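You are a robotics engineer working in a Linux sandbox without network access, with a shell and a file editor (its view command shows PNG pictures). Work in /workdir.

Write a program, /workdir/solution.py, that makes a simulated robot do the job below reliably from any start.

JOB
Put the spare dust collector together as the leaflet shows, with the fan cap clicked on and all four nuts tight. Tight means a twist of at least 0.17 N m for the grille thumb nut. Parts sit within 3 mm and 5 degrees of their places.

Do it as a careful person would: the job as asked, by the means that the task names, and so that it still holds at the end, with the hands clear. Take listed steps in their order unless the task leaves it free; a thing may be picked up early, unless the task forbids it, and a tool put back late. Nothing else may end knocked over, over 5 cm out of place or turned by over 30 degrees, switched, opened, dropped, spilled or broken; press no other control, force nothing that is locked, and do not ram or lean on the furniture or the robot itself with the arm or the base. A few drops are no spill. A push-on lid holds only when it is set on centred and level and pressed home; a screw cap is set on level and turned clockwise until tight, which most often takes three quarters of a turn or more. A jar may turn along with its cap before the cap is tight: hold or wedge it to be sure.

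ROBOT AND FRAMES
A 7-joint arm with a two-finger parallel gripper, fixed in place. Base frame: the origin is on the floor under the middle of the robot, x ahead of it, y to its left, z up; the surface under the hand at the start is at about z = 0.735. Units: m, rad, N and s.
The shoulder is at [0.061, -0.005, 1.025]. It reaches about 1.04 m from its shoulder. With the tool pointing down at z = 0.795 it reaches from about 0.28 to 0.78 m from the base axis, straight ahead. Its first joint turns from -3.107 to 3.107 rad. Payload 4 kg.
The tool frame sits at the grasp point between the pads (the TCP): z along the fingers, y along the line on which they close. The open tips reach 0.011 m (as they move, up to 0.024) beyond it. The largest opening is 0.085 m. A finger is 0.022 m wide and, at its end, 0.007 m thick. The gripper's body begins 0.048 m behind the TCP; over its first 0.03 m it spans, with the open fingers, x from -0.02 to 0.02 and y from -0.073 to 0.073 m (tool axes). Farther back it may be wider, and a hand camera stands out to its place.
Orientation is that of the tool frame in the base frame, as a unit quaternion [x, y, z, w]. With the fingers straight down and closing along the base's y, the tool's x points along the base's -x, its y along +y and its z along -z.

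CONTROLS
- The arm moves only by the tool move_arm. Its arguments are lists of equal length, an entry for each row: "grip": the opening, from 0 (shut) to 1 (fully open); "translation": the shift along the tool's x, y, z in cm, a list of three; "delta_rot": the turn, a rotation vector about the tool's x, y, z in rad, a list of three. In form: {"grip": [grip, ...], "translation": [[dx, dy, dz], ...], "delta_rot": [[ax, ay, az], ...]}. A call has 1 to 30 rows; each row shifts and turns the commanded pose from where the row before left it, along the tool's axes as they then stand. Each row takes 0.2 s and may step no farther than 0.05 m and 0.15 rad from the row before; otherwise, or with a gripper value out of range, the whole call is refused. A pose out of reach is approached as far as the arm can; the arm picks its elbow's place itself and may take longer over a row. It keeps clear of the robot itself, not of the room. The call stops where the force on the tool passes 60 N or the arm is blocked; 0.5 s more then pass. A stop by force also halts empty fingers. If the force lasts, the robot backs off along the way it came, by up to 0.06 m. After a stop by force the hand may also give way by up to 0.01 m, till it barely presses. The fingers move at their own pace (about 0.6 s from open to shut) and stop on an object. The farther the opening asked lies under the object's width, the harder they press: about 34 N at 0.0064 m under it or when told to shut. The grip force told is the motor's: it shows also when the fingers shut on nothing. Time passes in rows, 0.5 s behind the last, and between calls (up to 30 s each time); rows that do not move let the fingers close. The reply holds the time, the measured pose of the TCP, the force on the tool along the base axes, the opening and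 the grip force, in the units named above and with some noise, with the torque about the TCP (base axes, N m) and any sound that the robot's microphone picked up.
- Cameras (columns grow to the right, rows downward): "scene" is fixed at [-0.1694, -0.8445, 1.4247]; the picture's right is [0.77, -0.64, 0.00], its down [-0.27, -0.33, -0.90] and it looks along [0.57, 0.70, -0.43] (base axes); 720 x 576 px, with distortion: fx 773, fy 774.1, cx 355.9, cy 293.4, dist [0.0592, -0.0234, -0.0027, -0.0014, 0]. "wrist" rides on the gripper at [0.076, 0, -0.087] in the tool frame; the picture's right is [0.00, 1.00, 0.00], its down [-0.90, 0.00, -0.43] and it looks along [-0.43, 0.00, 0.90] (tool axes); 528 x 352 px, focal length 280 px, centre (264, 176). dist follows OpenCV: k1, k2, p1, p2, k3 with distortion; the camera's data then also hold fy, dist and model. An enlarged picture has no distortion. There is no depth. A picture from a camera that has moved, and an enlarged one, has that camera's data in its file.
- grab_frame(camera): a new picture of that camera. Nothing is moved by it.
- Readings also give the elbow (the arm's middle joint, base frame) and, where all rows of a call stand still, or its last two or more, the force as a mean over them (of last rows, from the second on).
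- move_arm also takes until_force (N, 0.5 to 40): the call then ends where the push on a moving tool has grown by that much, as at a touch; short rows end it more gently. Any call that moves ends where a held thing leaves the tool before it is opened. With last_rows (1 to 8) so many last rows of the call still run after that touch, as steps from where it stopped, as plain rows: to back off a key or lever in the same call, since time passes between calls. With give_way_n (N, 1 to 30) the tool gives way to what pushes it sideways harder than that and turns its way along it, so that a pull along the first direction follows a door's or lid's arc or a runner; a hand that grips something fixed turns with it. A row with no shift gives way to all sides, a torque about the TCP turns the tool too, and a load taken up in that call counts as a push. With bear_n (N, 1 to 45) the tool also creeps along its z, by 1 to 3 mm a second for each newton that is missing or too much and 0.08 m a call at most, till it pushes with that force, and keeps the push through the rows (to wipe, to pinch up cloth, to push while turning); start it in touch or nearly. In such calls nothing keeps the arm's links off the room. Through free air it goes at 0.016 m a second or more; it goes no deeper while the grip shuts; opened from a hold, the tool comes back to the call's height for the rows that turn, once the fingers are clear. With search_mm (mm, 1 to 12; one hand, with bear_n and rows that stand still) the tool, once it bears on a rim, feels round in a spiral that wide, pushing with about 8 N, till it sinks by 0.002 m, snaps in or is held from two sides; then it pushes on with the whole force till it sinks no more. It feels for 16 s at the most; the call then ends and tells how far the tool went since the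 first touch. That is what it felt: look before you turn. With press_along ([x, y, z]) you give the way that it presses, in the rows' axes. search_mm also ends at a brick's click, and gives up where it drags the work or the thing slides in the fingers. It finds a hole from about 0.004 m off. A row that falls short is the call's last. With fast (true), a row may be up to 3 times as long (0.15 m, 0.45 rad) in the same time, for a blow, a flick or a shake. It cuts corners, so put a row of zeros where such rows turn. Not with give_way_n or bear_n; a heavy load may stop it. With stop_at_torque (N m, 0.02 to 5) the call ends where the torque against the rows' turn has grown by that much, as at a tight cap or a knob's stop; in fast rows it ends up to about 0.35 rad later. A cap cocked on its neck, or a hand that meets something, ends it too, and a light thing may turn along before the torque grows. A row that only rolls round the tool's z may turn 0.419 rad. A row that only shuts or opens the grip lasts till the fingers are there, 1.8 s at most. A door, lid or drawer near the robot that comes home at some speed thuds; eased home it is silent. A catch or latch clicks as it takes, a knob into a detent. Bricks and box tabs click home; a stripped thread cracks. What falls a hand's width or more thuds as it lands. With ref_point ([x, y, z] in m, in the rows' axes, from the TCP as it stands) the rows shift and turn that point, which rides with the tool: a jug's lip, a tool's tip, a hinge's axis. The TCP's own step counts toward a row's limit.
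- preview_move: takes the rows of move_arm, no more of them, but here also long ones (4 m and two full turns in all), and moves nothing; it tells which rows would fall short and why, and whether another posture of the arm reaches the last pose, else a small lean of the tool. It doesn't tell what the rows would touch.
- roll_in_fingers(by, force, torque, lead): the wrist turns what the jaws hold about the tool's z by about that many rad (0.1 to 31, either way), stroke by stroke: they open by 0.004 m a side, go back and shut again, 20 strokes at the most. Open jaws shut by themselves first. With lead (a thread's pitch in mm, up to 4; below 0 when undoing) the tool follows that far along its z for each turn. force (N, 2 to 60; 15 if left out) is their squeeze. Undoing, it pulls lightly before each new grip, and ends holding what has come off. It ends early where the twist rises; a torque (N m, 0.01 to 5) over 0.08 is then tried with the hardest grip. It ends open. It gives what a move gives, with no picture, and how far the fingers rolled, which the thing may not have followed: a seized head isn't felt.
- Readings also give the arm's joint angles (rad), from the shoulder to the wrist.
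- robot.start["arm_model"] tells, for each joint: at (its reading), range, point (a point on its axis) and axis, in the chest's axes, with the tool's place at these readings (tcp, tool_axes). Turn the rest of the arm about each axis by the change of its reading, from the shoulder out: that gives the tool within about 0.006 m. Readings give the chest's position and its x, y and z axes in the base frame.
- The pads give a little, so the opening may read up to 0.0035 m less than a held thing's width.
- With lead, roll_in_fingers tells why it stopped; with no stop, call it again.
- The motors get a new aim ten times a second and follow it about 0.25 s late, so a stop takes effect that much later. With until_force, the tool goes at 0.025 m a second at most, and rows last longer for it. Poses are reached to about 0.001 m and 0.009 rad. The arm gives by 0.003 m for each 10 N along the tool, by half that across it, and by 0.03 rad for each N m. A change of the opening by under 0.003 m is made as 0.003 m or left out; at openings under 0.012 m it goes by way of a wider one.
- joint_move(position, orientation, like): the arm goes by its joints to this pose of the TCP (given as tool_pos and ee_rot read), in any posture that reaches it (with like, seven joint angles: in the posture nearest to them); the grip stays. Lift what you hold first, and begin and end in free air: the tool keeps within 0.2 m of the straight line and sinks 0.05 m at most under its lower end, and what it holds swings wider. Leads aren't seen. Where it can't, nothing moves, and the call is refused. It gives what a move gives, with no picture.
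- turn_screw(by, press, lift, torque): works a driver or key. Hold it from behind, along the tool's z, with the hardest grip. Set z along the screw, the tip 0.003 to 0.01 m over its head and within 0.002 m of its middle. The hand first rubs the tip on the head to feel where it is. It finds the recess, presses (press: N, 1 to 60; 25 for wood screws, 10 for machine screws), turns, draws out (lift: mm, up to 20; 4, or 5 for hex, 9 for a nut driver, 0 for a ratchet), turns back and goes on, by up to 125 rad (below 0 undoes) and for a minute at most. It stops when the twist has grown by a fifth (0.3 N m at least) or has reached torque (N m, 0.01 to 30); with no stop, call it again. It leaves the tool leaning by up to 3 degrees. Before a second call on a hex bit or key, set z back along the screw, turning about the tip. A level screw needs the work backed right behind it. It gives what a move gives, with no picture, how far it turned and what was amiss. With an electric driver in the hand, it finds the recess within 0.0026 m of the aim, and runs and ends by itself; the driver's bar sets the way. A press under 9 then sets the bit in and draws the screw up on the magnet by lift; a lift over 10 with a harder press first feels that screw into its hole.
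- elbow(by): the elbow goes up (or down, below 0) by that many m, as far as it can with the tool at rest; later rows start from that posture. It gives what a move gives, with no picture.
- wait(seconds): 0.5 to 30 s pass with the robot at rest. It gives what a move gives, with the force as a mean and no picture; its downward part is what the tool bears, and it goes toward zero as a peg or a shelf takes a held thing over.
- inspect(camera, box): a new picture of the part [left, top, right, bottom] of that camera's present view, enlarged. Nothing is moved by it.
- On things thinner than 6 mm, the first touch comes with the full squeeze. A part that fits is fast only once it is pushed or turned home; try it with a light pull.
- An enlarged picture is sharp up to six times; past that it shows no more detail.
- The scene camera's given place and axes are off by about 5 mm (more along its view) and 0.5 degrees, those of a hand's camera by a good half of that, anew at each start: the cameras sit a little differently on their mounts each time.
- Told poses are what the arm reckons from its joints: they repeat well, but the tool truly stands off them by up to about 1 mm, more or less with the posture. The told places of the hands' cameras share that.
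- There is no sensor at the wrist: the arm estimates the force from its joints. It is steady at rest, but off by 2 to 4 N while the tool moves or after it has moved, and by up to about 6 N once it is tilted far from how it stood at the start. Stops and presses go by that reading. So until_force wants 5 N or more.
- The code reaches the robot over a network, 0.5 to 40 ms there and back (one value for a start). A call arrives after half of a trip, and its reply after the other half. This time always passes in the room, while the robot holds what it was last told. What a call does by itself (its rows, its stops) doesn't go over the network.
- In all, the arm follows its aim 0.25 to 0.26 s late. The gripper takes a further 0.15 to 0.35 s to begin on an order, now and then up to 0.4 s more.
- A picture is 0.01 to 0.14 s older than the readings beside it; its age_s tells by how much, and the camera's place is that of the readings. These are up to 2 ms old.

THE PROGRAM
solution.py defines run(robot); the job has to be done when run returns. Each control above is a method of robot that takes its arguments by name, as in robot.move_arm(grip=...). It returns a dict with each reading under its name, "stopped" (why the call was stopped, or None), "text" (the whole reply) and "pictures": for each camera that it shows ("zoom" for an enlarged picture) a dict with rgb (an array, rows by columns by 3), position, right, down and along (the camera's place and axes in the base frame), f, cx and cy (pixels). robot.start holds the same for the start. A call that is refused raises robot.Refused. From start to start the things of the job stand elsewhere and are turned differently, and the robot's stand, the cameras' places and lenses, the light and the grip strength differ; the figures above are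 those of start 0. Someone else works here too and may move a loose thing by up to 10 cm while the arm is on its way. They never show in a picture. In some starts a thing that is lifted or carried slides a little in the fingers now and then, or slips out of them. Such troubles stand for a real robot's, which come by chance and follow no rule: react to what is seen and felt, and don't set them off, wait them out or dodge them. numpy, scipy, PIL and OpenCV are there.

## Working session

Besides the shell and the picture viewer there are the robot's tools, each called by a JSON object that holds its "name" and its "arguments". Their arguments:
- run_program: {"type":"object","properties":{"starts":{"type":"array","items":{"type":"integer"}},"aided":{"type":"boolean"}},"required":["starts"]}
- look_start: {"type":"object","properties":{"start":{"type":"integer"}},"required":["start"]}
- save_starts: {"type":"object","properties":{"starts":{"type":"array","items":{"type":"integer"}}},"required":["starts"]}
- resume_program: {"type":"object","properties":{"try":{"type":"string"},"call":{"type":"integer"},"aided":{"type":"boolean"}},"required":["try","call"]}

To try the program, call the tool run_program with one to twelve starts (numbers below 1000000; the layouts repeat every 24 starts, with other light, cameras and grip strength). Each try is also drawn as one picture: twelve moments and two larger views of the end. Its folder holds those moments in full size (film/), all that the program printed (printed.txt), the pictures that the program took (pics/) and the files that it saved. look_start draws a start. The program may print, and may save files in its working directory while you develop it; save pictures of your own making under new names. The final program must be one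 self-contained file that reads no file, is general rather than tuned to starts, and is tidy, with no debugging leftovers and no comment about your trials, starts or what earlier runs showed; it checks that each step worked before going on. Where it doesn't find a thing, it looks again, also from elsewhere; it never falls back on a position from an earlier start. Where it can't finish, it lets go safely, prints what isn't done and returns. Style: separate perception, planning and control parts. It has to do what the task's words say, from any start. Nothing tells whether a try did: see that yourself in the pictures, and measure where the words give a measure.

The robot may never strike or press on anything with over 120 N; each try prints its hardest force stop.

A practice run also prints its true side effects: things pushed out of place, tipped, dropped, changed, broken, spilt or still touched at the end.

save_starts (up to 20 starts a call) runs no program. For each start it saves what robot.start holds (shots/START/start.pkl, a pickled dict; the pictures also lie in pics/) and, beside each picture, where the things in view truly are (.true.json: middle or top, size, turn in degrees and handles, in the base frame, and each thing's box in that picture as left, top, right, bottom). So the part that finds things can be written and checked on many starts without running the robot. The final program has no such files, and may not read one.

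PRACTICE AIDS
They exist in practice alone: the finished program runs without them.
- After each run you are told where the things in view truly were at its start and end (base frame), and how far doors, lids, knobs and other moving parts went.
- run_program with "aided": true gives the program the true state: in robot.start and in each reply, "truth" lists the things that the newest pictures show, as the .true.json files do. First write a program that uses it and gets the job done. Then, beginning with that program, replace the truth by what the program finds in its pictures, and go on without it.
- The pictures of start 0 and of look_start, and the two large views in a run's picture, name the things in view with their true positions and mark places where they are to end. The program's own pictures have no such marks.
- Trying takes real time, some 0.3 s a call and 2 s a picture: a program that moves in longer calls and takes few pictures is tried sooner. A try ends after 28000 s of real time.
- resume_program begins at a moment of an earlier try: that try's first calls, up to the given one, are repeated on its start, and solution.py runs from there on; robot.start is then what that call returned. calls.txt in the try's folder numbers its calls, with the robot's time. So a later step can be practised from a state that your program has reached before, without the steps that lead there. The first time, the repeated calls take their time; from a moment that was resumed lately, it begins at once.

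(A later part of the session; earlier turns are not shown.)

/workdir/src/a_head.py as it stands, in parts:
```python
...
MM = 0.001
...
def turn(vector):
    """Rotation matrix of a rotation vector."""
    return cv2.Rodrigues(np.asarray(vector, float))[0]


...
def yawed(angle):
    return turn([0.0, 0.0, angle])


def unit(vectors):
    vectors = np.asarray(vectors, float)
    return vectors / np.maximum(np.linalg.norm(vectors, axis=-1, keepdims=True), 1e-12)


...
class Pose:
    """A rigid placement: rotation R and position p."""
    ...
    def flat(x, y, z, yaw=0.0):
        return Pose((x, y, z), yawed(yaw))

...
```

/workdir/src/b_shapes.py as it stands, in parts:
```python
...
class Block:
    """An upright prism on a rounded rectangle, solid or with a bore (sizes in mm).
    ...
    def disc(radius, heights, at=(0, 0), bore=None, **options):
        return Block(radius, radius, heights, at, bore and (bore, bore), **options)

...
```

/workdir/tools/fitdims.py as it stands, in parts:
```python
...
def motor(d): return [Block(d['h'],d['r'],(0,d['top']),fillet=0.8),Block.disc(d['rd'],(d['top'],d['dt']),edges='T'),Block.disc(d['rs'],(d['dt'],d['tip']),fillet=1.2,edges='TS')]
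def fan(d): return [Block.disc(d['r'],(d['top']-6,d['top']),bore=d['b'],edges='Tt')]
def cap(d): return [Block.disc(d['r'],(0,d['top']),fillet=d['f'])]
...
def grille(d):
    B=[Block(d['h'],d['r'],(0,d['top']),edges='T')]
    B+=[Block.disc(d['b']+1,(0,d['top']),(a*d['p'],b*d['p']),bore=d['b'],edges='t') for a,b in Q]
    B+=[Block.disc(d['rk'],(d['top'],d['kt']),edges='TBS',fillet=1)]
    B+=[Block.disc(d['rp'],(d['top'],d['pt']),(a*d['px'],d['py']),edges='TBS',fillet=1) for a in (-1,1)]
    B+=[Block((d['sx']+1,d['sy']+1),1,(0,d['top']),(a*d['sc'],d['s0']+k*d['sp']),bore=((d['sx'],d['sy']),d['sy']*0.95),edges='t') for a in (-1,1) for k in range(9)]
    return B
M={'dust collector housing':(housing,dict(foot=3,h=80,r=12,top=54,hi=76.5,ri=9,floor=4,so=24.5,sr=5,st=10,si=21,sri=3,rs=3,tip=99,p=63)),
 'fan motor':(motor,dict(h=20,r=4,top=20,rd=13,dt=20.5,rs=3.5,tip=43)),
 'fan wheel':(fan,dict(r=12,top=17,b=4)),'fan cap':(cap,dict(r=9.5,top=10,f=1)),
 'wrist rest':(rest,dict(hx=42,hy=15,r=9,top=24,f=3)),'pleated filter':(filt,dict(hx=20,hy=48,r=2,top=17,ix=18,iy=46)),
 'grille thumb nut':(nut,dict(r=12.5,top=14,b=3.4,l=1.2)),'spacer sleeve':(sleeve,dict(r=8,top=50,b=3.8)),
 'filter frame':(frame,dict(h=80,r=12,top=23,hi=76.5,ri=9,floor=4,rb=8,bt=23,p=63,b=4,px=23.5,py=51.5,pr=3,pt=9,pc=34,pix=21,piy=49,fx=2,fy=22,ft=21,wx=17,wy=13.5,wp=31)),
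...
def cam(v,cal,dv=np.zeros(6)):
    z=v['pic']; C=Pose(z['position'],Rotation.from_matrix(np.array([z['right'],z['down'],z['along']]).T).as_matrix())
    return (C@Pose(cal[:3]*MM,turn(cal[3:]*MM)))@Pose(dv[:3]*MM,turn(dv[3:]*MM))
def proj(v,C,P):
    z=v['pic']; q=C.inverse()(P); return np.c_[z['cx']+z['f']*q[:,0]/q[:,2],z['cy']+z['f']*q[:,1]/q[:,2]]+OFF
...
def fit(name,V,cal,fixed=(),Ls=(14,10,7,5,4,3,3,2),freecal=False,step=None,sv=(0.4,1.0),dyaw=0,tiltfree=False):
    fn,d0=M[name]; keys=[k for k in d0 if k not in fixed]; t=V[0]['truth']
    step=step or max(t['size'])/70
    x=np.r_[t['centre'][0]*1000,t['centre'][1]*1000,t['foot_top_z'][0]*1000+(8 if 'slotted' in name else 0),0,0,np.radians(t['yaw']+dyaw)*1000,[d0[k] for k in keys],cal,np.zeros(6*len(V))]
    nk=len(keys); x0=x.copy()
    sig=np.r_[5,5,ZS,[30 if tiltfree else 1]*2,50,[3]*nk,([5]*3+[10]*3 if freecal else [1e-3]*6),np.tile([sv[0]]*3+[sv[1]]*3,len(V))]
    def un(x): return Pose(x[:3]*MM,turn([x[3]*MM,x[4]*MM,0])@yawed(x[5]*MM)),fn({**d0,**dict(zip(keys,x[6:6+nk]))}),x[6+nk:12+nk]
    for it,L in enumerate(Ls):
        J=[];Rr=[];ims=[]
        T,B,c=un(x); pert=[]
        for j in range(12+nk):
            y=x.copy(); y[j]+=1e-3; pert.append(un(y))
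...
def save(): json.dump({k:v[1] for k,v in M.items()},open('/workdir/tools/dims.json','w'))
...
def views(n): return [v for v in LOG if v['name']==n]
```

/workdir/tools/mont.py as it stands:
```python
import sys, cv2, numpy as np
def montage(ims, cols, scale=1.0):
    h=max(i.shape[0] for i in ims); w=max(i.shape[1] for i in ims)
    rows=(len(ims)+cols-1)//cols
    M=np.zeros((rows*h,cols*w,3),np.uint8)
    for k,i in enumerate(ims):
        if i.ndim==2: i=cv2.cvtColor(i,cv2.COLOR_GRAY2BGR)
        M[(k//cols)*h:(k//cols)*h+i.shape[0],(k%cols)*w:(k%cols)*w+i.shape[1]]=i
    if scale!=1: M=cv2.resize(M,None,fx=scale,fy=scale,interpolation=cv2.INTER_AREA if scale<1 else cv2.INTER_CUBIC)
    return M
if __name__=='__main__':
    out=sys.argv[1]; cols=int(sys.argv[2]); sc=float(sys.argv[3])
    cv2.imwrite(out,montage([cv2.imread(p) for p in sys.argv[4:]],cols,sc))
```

View /workdir/view/m.png

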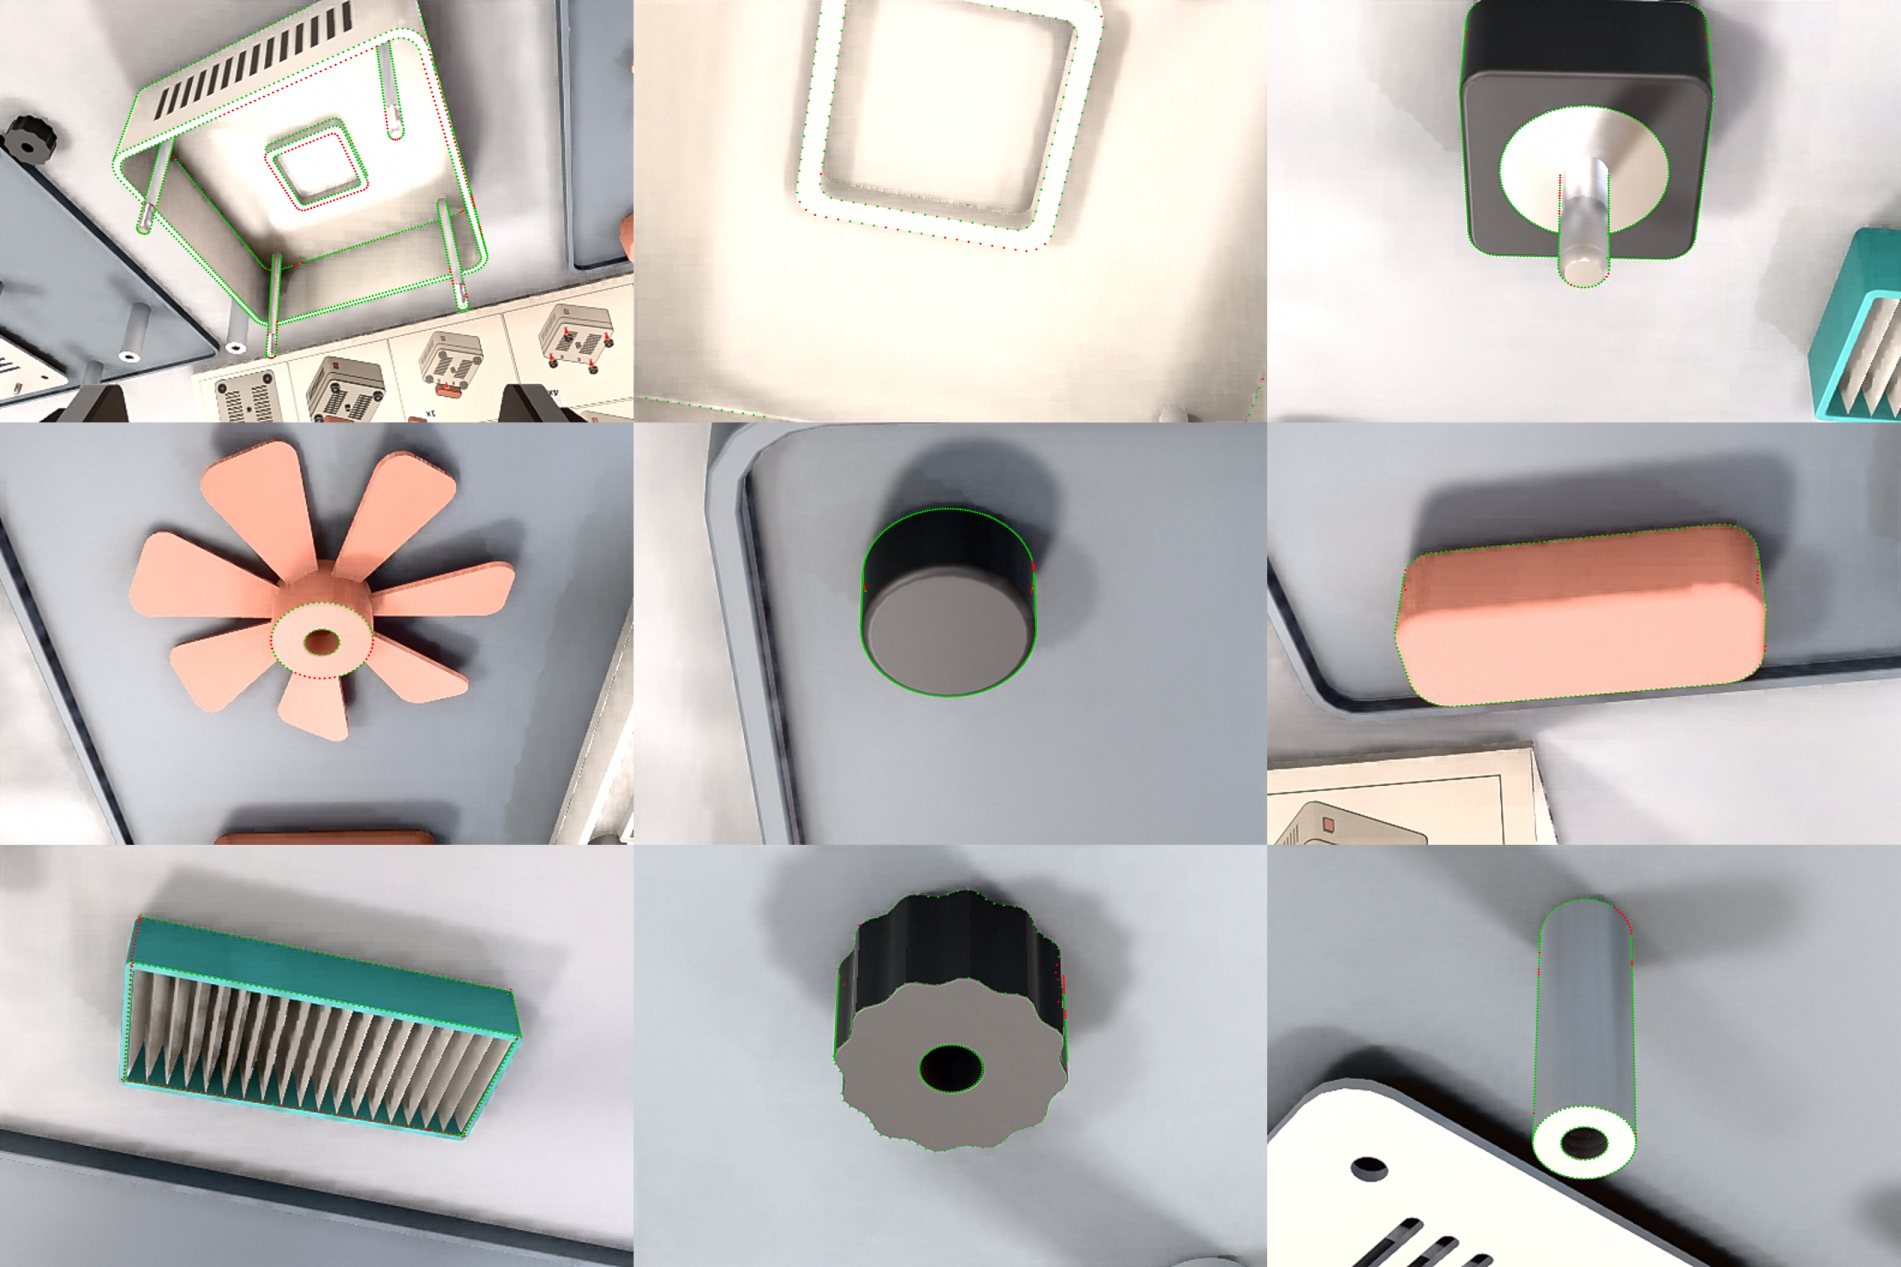

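```bash
cd /workdir; cat > /tmp/t.py <<'E'
exec(open('/workdir/tools/fitdims.py').read())
cal=np.load('/workdir/tools/cal19.npy')
def rect(v,T,z,half,n=640,grid=10):
    g=(np.arange(n)+.5)/n*2*half-half; X,Y=np.meshgrid(g,-g); P=np.c_[X.ravel(),Y.ravel(),np.full(n*n,z)]*MM
    uv=proj(v,cam(v,cal),T(P)).astype(np.float32).reshape(n,n,2)
    im=cv2.remap(v['pic']['rgb'][...,::-1],uv[...,0],uv[...,1],cv2.INTER_CUBIC)
    for a in range(-(half//grid)*grid,half+1,grid):
        for b in range(-(half//grid)*grid,half+1,grid):
            cv2.circle(im,(int((a+half)/2/half*n),int((half-b)/2/half*n)),2 if a*b==0 else 1,(255,0,0),-1)
    return im
out=[]
for n,z,half,idx in (('filter frame',8,90,(0,2)),('slotted grille',11,90,(0,2)),('fan wheel',6,52,(0,2))):
    V=views(n); t=V[0]['truth']; T=Pose.flat(t['centre'][0],t['centre'][1],t['foot_top_z'][0] if 'slot' not in n else 0.739,np.radians(t['yaw'])); print(t)
    out+=[rect(V[i],T,z,half) for i in idx]
cv2.imwrite('/workdir/view/m.png',montage([out[i] for i in (0,2,4,1,3,5)],3,1))
E
python3 /tmp/t.py
```

```text
{'name': 'filter frame', 'centre': [0.695, 0.448, 0.75], 'size': [0.16, 0.16, 0.023], 'yaw': -90.0, 'tilt': 0, 'foot_top_z': [0.739, 0.762]}
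{'name': 'slotted grille', 'centre': [0.695, -0.348, 0.756], 'size': [0.16, 0.16, 0.018], 'yaw': -90.0, 'tilt': 0, 'foot_top_z': [0.747, 0.765]}
{'name': 'fan wheel', 'centre': [0.639, 0.284, 0.747], 'size': [0.096, 0.096, 0.017], 'yaw': -56.0, 'tilt': 0, 'foot_top_z': [0.739, 0.756]}
```

View /workdir/view/m.png

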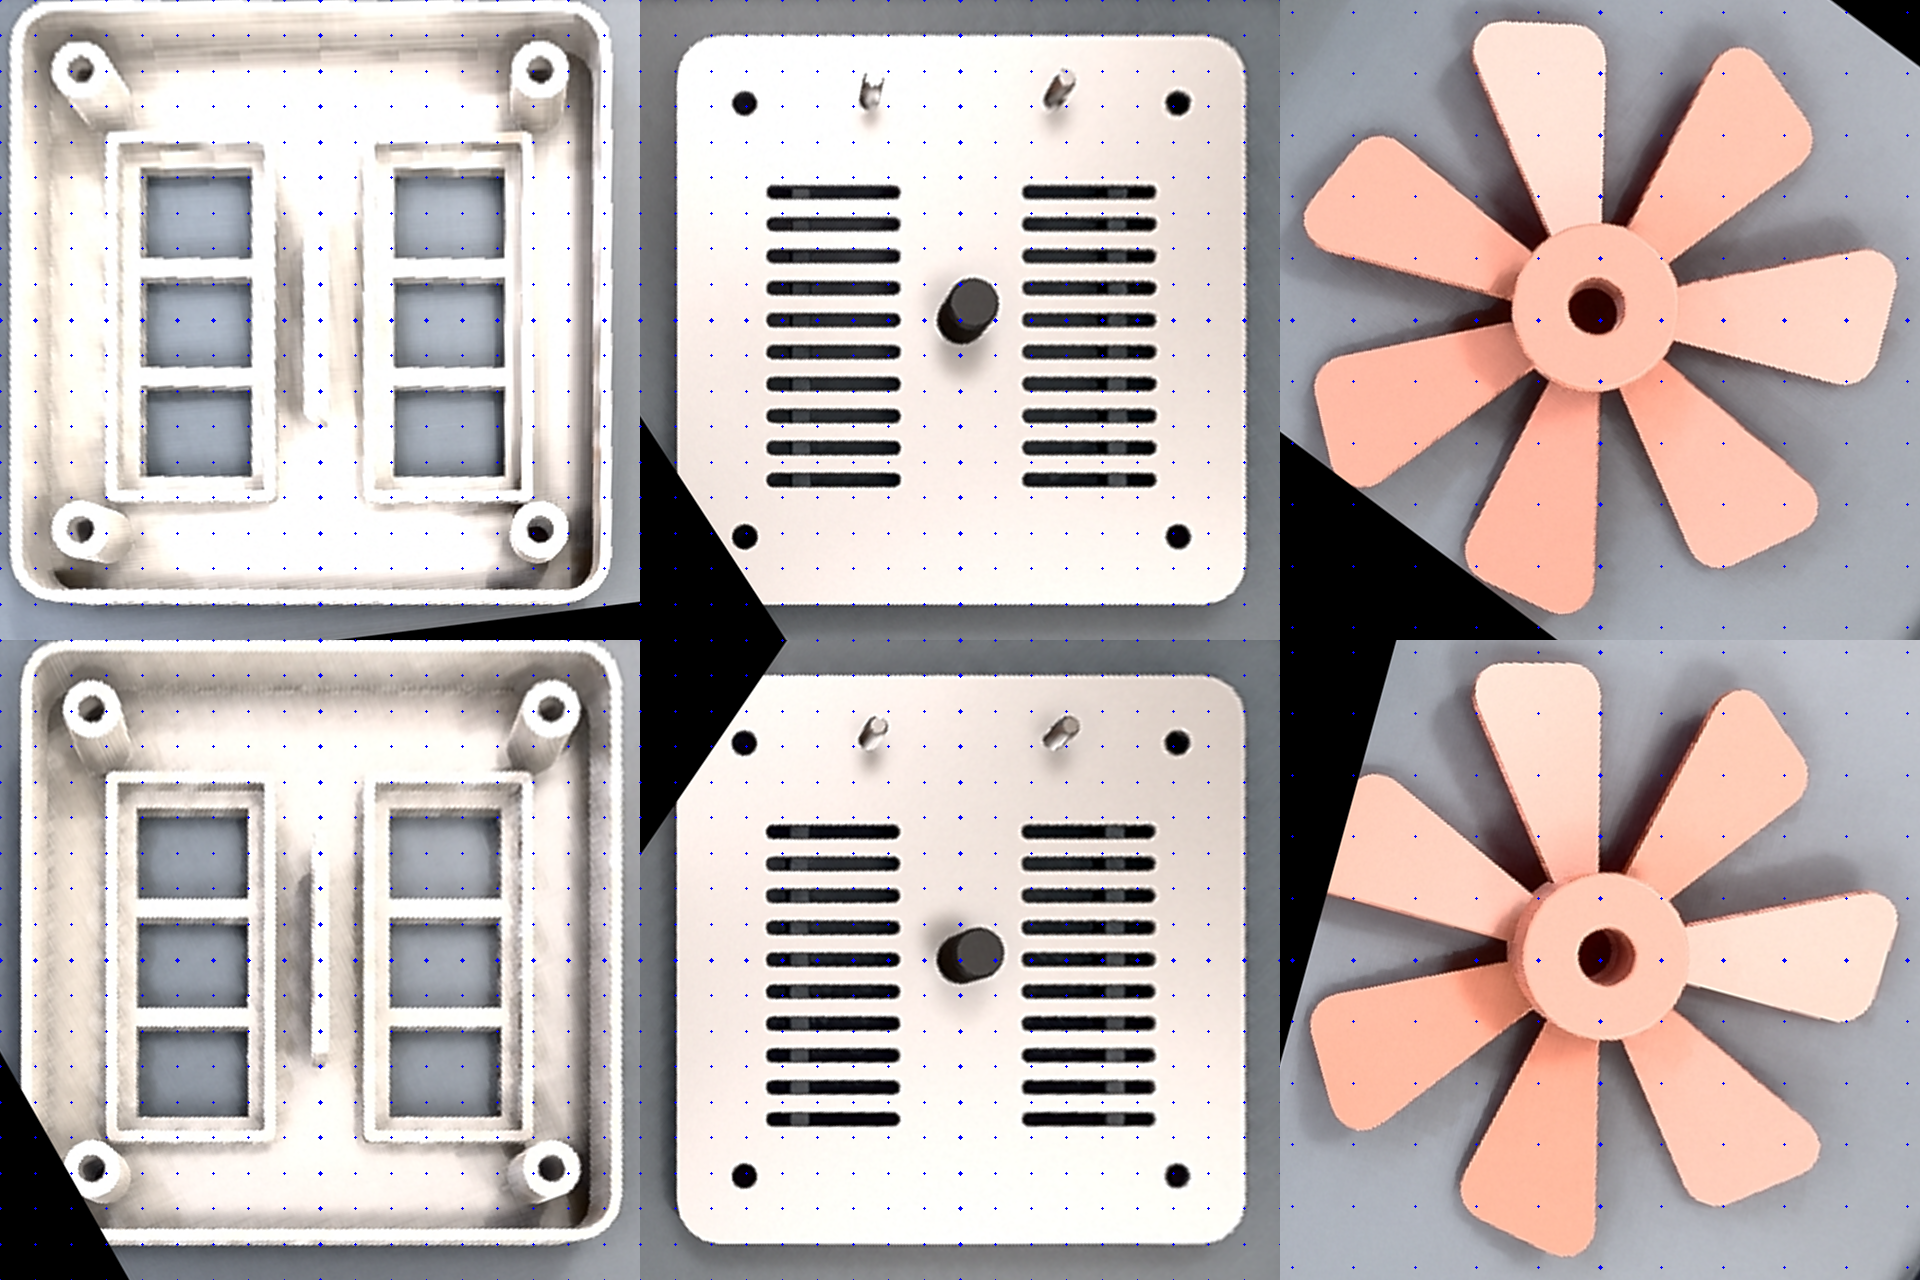

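```bash
cd /workdir; cat >> src/b_shapes.py <<'E'


class Blade(Block):
    """A flat blade that widens along its x from a root to a tip with rounded corners."""

    def __init__(self, root, tip, radius, thickness, place):
        super().__init__((tip[0], tip[1] + 1), 0, (-thickness / 2, thickness / 2), edges="TB",
                         place=place)
        self.root, self.tip = np.array(root) * MM, np.array(tip) * MM
        self.corner = radius * MM
        self.flank = unit([self.root[1] - self.tip[1], self.tip[0] - self.root[0]])

    def rim(self, step):
        along = np.array([self.flank[1], -self.flank[0]])
        centre_x = self.tip[0] - self.corner
        start = self.root - self.corner * self.flank
        centre = start + along * (centre_x - start[0]) / along[0]
        angles = np.array([0.25, 0.5, 0.75]) * math.atan2(self.flank[1], self.flank[0])
        arc = np.c_[np.cos(angles), np.sin(angles)]
        shares = np.linspace(0.1, 1, max(3, int(0.02 / step)))[:, None]
        points = np.vstack([start + shares * (centre - start) + self.corner * self.flank,
                            centre + self.corner * arc,
                            [(self.tip[0], centre[1] * share) for share in (0.25, 0.75)]])
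        normals = np.vstack([np.tile(self.flank, (len(shares), 1)), arc, [(1, 0), (1, 0)]])
        return np.vstack([points, points * (1, -1)]), np.vstack([normals, normals * (1, -1)])

    def depth(self, points, half, radius):
        folded = np.stack([points[..., 0], np.abs(points[..., 1])], -1)
        flank, end = (folded - self.root) @ self.flank, folded[..., 0] - self.tip[0]
        corner = 0.62 * (flank + end) + 0.3 * self.corner
        return np.maximum.reduce([flank, end, corner, self.root[0] - folded[..., 0]])
E
python3 - <<'E'
s=open('/workdir/tools/fitdims.py').read()
s=s.replace("def fan(d): return [Block.disc(d['r'],(d['top']-6,d['top']),bore=d['b'],edges='Tt')]","def fan(d): return [Block.disc(d['r'],(0,d['top']),bore=d['b'],edges='Tt')]+[Blade((12,d['w0']),(d['L'],d['w1']),d['cr'],d['th'],Pose((0,0,d['bz']*MM),yawed(k*2*math.pi/7)@turn([d['pitch']/100,0,0]))) for k in range(7)]")
s=s.replace("for k in range(9)]","for k in range(10)]")
open('/workdir/tools/fitdims.py','w').write(s)
E
cat > /tmp/t.py <<'E'
exec(open('/workdir/tools/fitdims.py').read())
cal=np.load('/workdir/tools/cal19.npy'); out=[]
M['pleated filter'][1].update(hx=20,hy=48,r=2,top=17,ix=18,iy=46)
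M['filter frame'][1].update(r=12.6,ri=9.1,p=61,b=3.6,pc=36,pix=20.5,piy=48.5,px=23.5,py=51.5,pt=9,floor=4,fx=2,fy=28,ft=21,wx=16,wy=12.6,wp=30)
M['slotted grille'][1].update(r=12.6,p=61,b=3.6,rk=7,px=26,py=61,sx=19,sy=2,sc=36,s0=-45,sp=9)
ZS=0.3
for n,Ls in (('pleated filter',(5,4,3,3,2,2)),('filter frame',(7,5,4,3,3,3,2,2)),('slotted grille',(7,5,4,3,3,2,2))):
    c,ims=fit(n,views(n),cal,Ls=Ls,fixed=('h',)); out.append(ims[1])
V=views('fan wheel'); V[0]['truth']=dict(V[0]['truth'],centre=[0.6393,0.286,0.747])
for p in (35,-35):
    M['fan wheel'][1].update(r=13,top=17,b=4.4,w0=5,L=48,w1=12,cr=4.5,th=2,bz=5,pitch=p)
    for k in range(3): c,ims=fit('fan wheel',V,cal,Ls=(14,10,7,5,4,3) if k==0 else (4,3,2,2),fixed=('top',))
    out.append(ims[1]); out.append(ims[3])
    if p==35: keep=dict(M['fan wheel'][1])
save()
cv2.imwrite('/workdir/view/m.png',montage([out[i] for i in (0,1,2,3,5,6)],3,0.6))
E
time python3 /tmp/t.py
```

```text
pleated filter rms 0.18 2753 pose [419.314 373.911 735.111   0.389  -0.163  72.031] truth [0.419, 0.374, 0.743] 4.0 yaw 4.1
   hx=19.92(0.03) hy=47.88(0.06) r=1.91(0.10) top=16.65(0.05) ix=18.01(0.02) iy=46.11(0.06)
filter frame rms 0.21 10051 pose [  695.314   448.108   739.44      0.93      0.098 -1570.693] truth [0.695, 0.448, 0.75] -90.0 yaw -90.0
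   r=12.54(0.14) top=21.82(0.10) hi=76.93(0.02) ri=9.49(0.17) floor=4.80(0.10) rb=7.61(0.02) bt=22.68(0.11) p=60.93(0.02) b=3.38(0.03) px=23.66(0.02) py=51.65(0.04) pr=3.12(0.28) pt=9.65(0.10) pc=35.96(0.02) pix=20.48(0.03) piy=48.45(0.04) fx=2.10(0.05) fy=30.06(0.20) ft=21.33(0.15) wx=15.80(0.02) wy=12.78(0.02) wp=31.01(0.03)
slotted grille rms 0.2 699 pose [  695.254  -348.405   754.871    -0.142     0.012 -1570.221] truth [0.695, -0.348, 0.756] -90.0 yaw -90.0
   r=12.92(0.61) top=-4.74(0.66) b=3.60(3.00) p=61.00(3.00) rk=6.69(0.07) kt=15.87(0.58) rp=2.83(0.06) pt=11.99(0.60) px=25.99(0.09) py=61.90(0.15) sx=19.00(3.00) sy=2.00(3.00) sc=36.00(3.00) s0=-45.00(3.00) sp=9.00(3.00)
fan wheel rms 0.47 3482 pose [ 639.334  285.962  738.883    0.12    -0.521 -998.425] truth [0.6393, 0.286, 0.747] -56.0 yaw -57.2
   r=12.88(0.02) b=4.35(0.03) w0=4.27(0.02) L=48.11(0.06) w1=12.74(0.03) cr=5.98(0.07) th=0.02(0.03) bz=5.67(0.05) pitch=25.78(0.22)
fan wheel rms 0.35 3335 pose [ 639.335  286.014  738.898    0.003   -0.124 -997.725] truth [0.6393, 0.286, 0.747] -56.0 yaw -57.2
   r=12.88(0.03) b=4.35(0.03) w0=4.23(0.02) L=48.13(0.06) w1=12.81(0.03) cr=6.27(0.07) th=0.00(0.03) bz=5.64(0.05) pitch=25.11(0.23)
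fan wheel rms 0.35 3337 pose [ 639.337  286.013  738.896    0.031   -0.102 -997.787] truth [0.6393, 0.286, 0.747] -56.0 yaw -57.2
   r=12.88(0.03) b=4.35(0.03) w0=4.23(0.02) L=48.13(0.06) w1=12.81(0.03) cr=6.33(0.07) th=0.00(0.03) bz=5.63(0.05) pitch=25.04(0.23)
fan wheel rms 0.44 3411 pose [ 639.332  285.972  738.877    0.094   -0.171 -998.542] truth [0.6393, 0.286, 0.747] -56.0 yaw -57.2
   r=12.88(0.02) b=4.35(0.03) w0=4.26(0.02) L=48.05(0.06) w1=12.70(0.03) cr=6.25(0.06) th=0.00(0.03) bz=5.61(0.05) pitch=24.49(0.22)
fan wheel rms 0.35 3341 pose [ 639.334  286.007  738.886    0.029   -0.092 -997.862] truth [0.6393, 0.286, 0.747] -56.0 yaw -57.2
   r=12.88(0.03) b=4.35(0.03) w0=4.23(0.02) L=48.09(0.06) w1=12.80(0.03) cr=6.33(0.07) th=-0.00(0.03) bz=5.63(0.05) pitch=24.97(0.23)
fan wheel rms 0.35 3343 pose [ 639.336  286.011  738.891    0.044   -0.102 -997.763] truth [0.6393, 0.286, 0.747] -56.0 yaw -57.2
   r=12.88(0.03) b=4.35(0.03) w0=4.23(0.02) L=48.11(0.06) w1=12.81(0.03) cr=6.33(0.07) th=0.00(0.03) bz=5.63(0.05) pitch=25.01(0.23)
real	0m22.962s
user	0m23.144s
sys	0m0.306s
```

View /workdir/view/m.png

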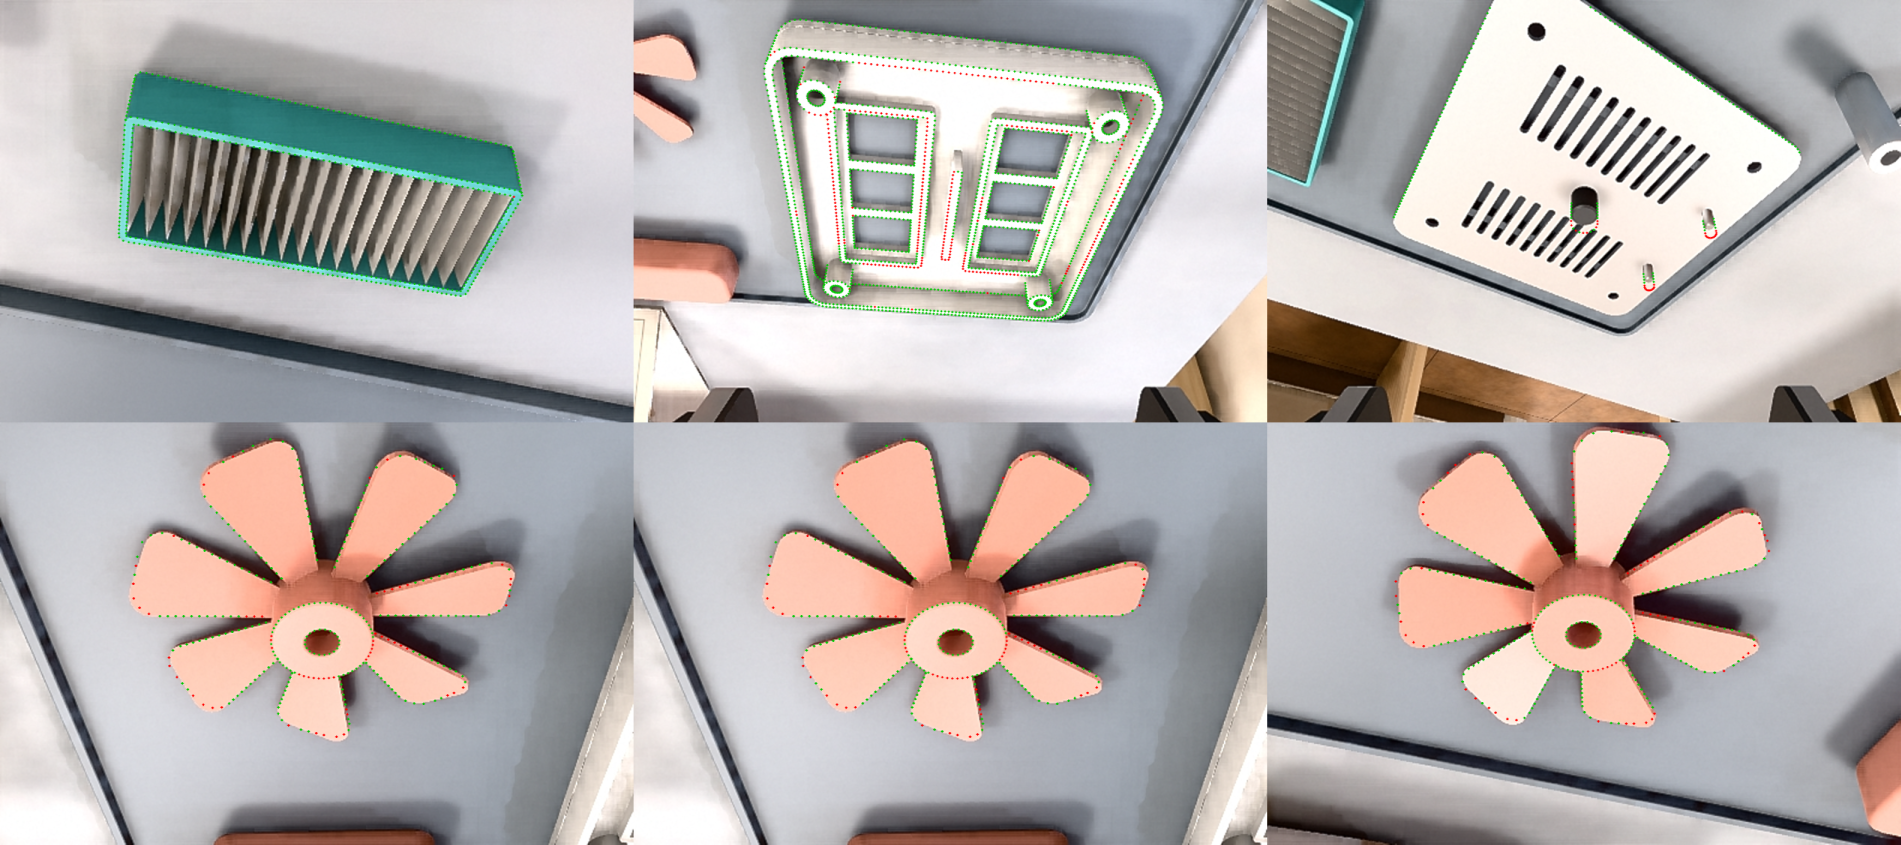

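```bash
cd /workdir; sed -i "s/+(8 if 'slotted' in name else 0)//" tools/fitdims.py
cat > /tmp/t.py <<'E'
exec(open('/workdir/tools/fitdims.py').read())
cal=np.load('/workdir/tools/cal19.npy'); out=[]
M['slotted grille'][1].update(top=3,kt=18,pt=13,r=12.6,p=61,b=3.6,rk=7,px=26,py=61,sx=19,sy=2,sc=36,s0=-45,sp=9,rp=3)
ZS=0.01
n='slotted grille'; c,ims=fit(n,views(n),cal,Ls=(7,5,4,3,3,2,2),fixed=('h',)); out+=[ims[1],ims[3]]
V=views('fan wheel'); V[0]['truth']=dict(V[0]['truth'],centre=[0.6393,0.286,0.747],yaw=-57.2)
M['fan wheel'][1].update(r=13,top=17,b=4.4,w0=4.2,L=47.6,w1=12.5,cr=4.5,th=1.8,bz=5.2,pitch=25)
c,ims=fit('fan wheel',V,cal,Ls=(4,3,2,2),fixed=('top','th','cr')); out.append(ims[1])
save()
cv2.imwrite('/workdir/view/m.png',montage(out,3,0.6))
E
time python3 /tmp/t.py; cat tools/dims.json
```

```text
slotted grille rms 0.16 6392 pose [  695.249  -348.396   747.       -0.197    -0.549 -1570.344] truth [0.695, -0.348, 0.756] -90.0 yaw -90.0
   r=12.80(0.20) top=3.12(0.18) b=3.21(0.03) p=60.92(0.03) rk=6.71(0.05) kt=18.07(0.28) rp=2.83(0.04) pt=13.64(0.24) px=25.95(0.05) py=61.91(0.07) sx=18.33(0.05) sy=1.90(0.01) sc=35.94(0.05) s0=-44.93(0.03) sp=8.99(0.00)
fan wheel rms 0.37 2505 pose [ 639.322  286.028  739.      -0.032   -0.227 -997.15 ] truth [0.6393, 0.286, 0.747] -57.2 yaw -57.1
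   r=12.87(0.02) b=4.35(0.03) w0=4.13(0.02) L=47.77(0.05) w1=12.49(0.03) bz=5.38(0.05) pitch=30.85(0.29)
{"dust collector housing": {"foot": 3.66, "h": 80, "r": 12.45, "top": 60.09, "hi": 76.45, "ri": 9.33, "floor": 11.36, "so": 24.5, "sr": 4.91, "st": 18.61, "si": 20.49, "sri": 3.4, "rs": 3.0, "tip": 98.36, "p": 60.98}, "fan motor": {"h": 19.92, "r": 5.09, "top": 18.75, "rd": 14.0, "dt": 19.15, "rs": 4.0, "tip": 41.68}, "fan wheel": {"r": 12.87, "top": 17, "b": 4.35, "w0": 4.13, "L": 47.77, "w1": 12.49, "cr": 4.5, "th": 1.8, "bz": 5.38, "pitch": 30.85}, "fan cap": {"r": 9.41, "top": 9.45, "f": 1}, "wrist rest": {"hx": 42.02, "hy": 15.06, "r": 9.31, "top": 22.38, "f": 3.48}, "pleated filter": {"hx": 19.92, "hy": 47.88, "r": 1.91, "top": 16.65, "ix": 18.01, "iy": 46.11}, "grille thumb nut": {"r": 12.55, "top": 13.79, "b": 3.38, "l": 0.97}, "spacer sleeve": {"r": 7.95, "top": 49.17, "b": 3.6}, "filter frame": {"h": 80, "r": 12.54, "top": 21.82, "hi": 76.93, "ri": 9.49, "floor": 4.8, "rb": 7.61, "bt": 22.68, "p": 60.93, "b": 3.38, "px": 23.66, "py": 51.65, "pr": 3.12, "pt": 9.65, "pc": 35.96, "pix": 20.48, "piy": 48.45, "fx": 2.1, "fy": 30.06, "ft": 21.33, "wx": 15.8, "wy": 12.78, "wp": 31.01}, "slotted grille": {"h": 80, "r": 12.8, "top": 3.12, "b": 3.21, "p": 60.92, "rk": 6.71, "kt": 18.07, "rp": 2.83, "pt": 13.64, "px": 25.95, "py": 61.91, "sx": 18.33, "sy": 1.9, "sc": 35.94, "s0": -44.93, "sp": 8.99}}
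real	0m8.152s
user	0m7.859s
sys	0m0.197s
```

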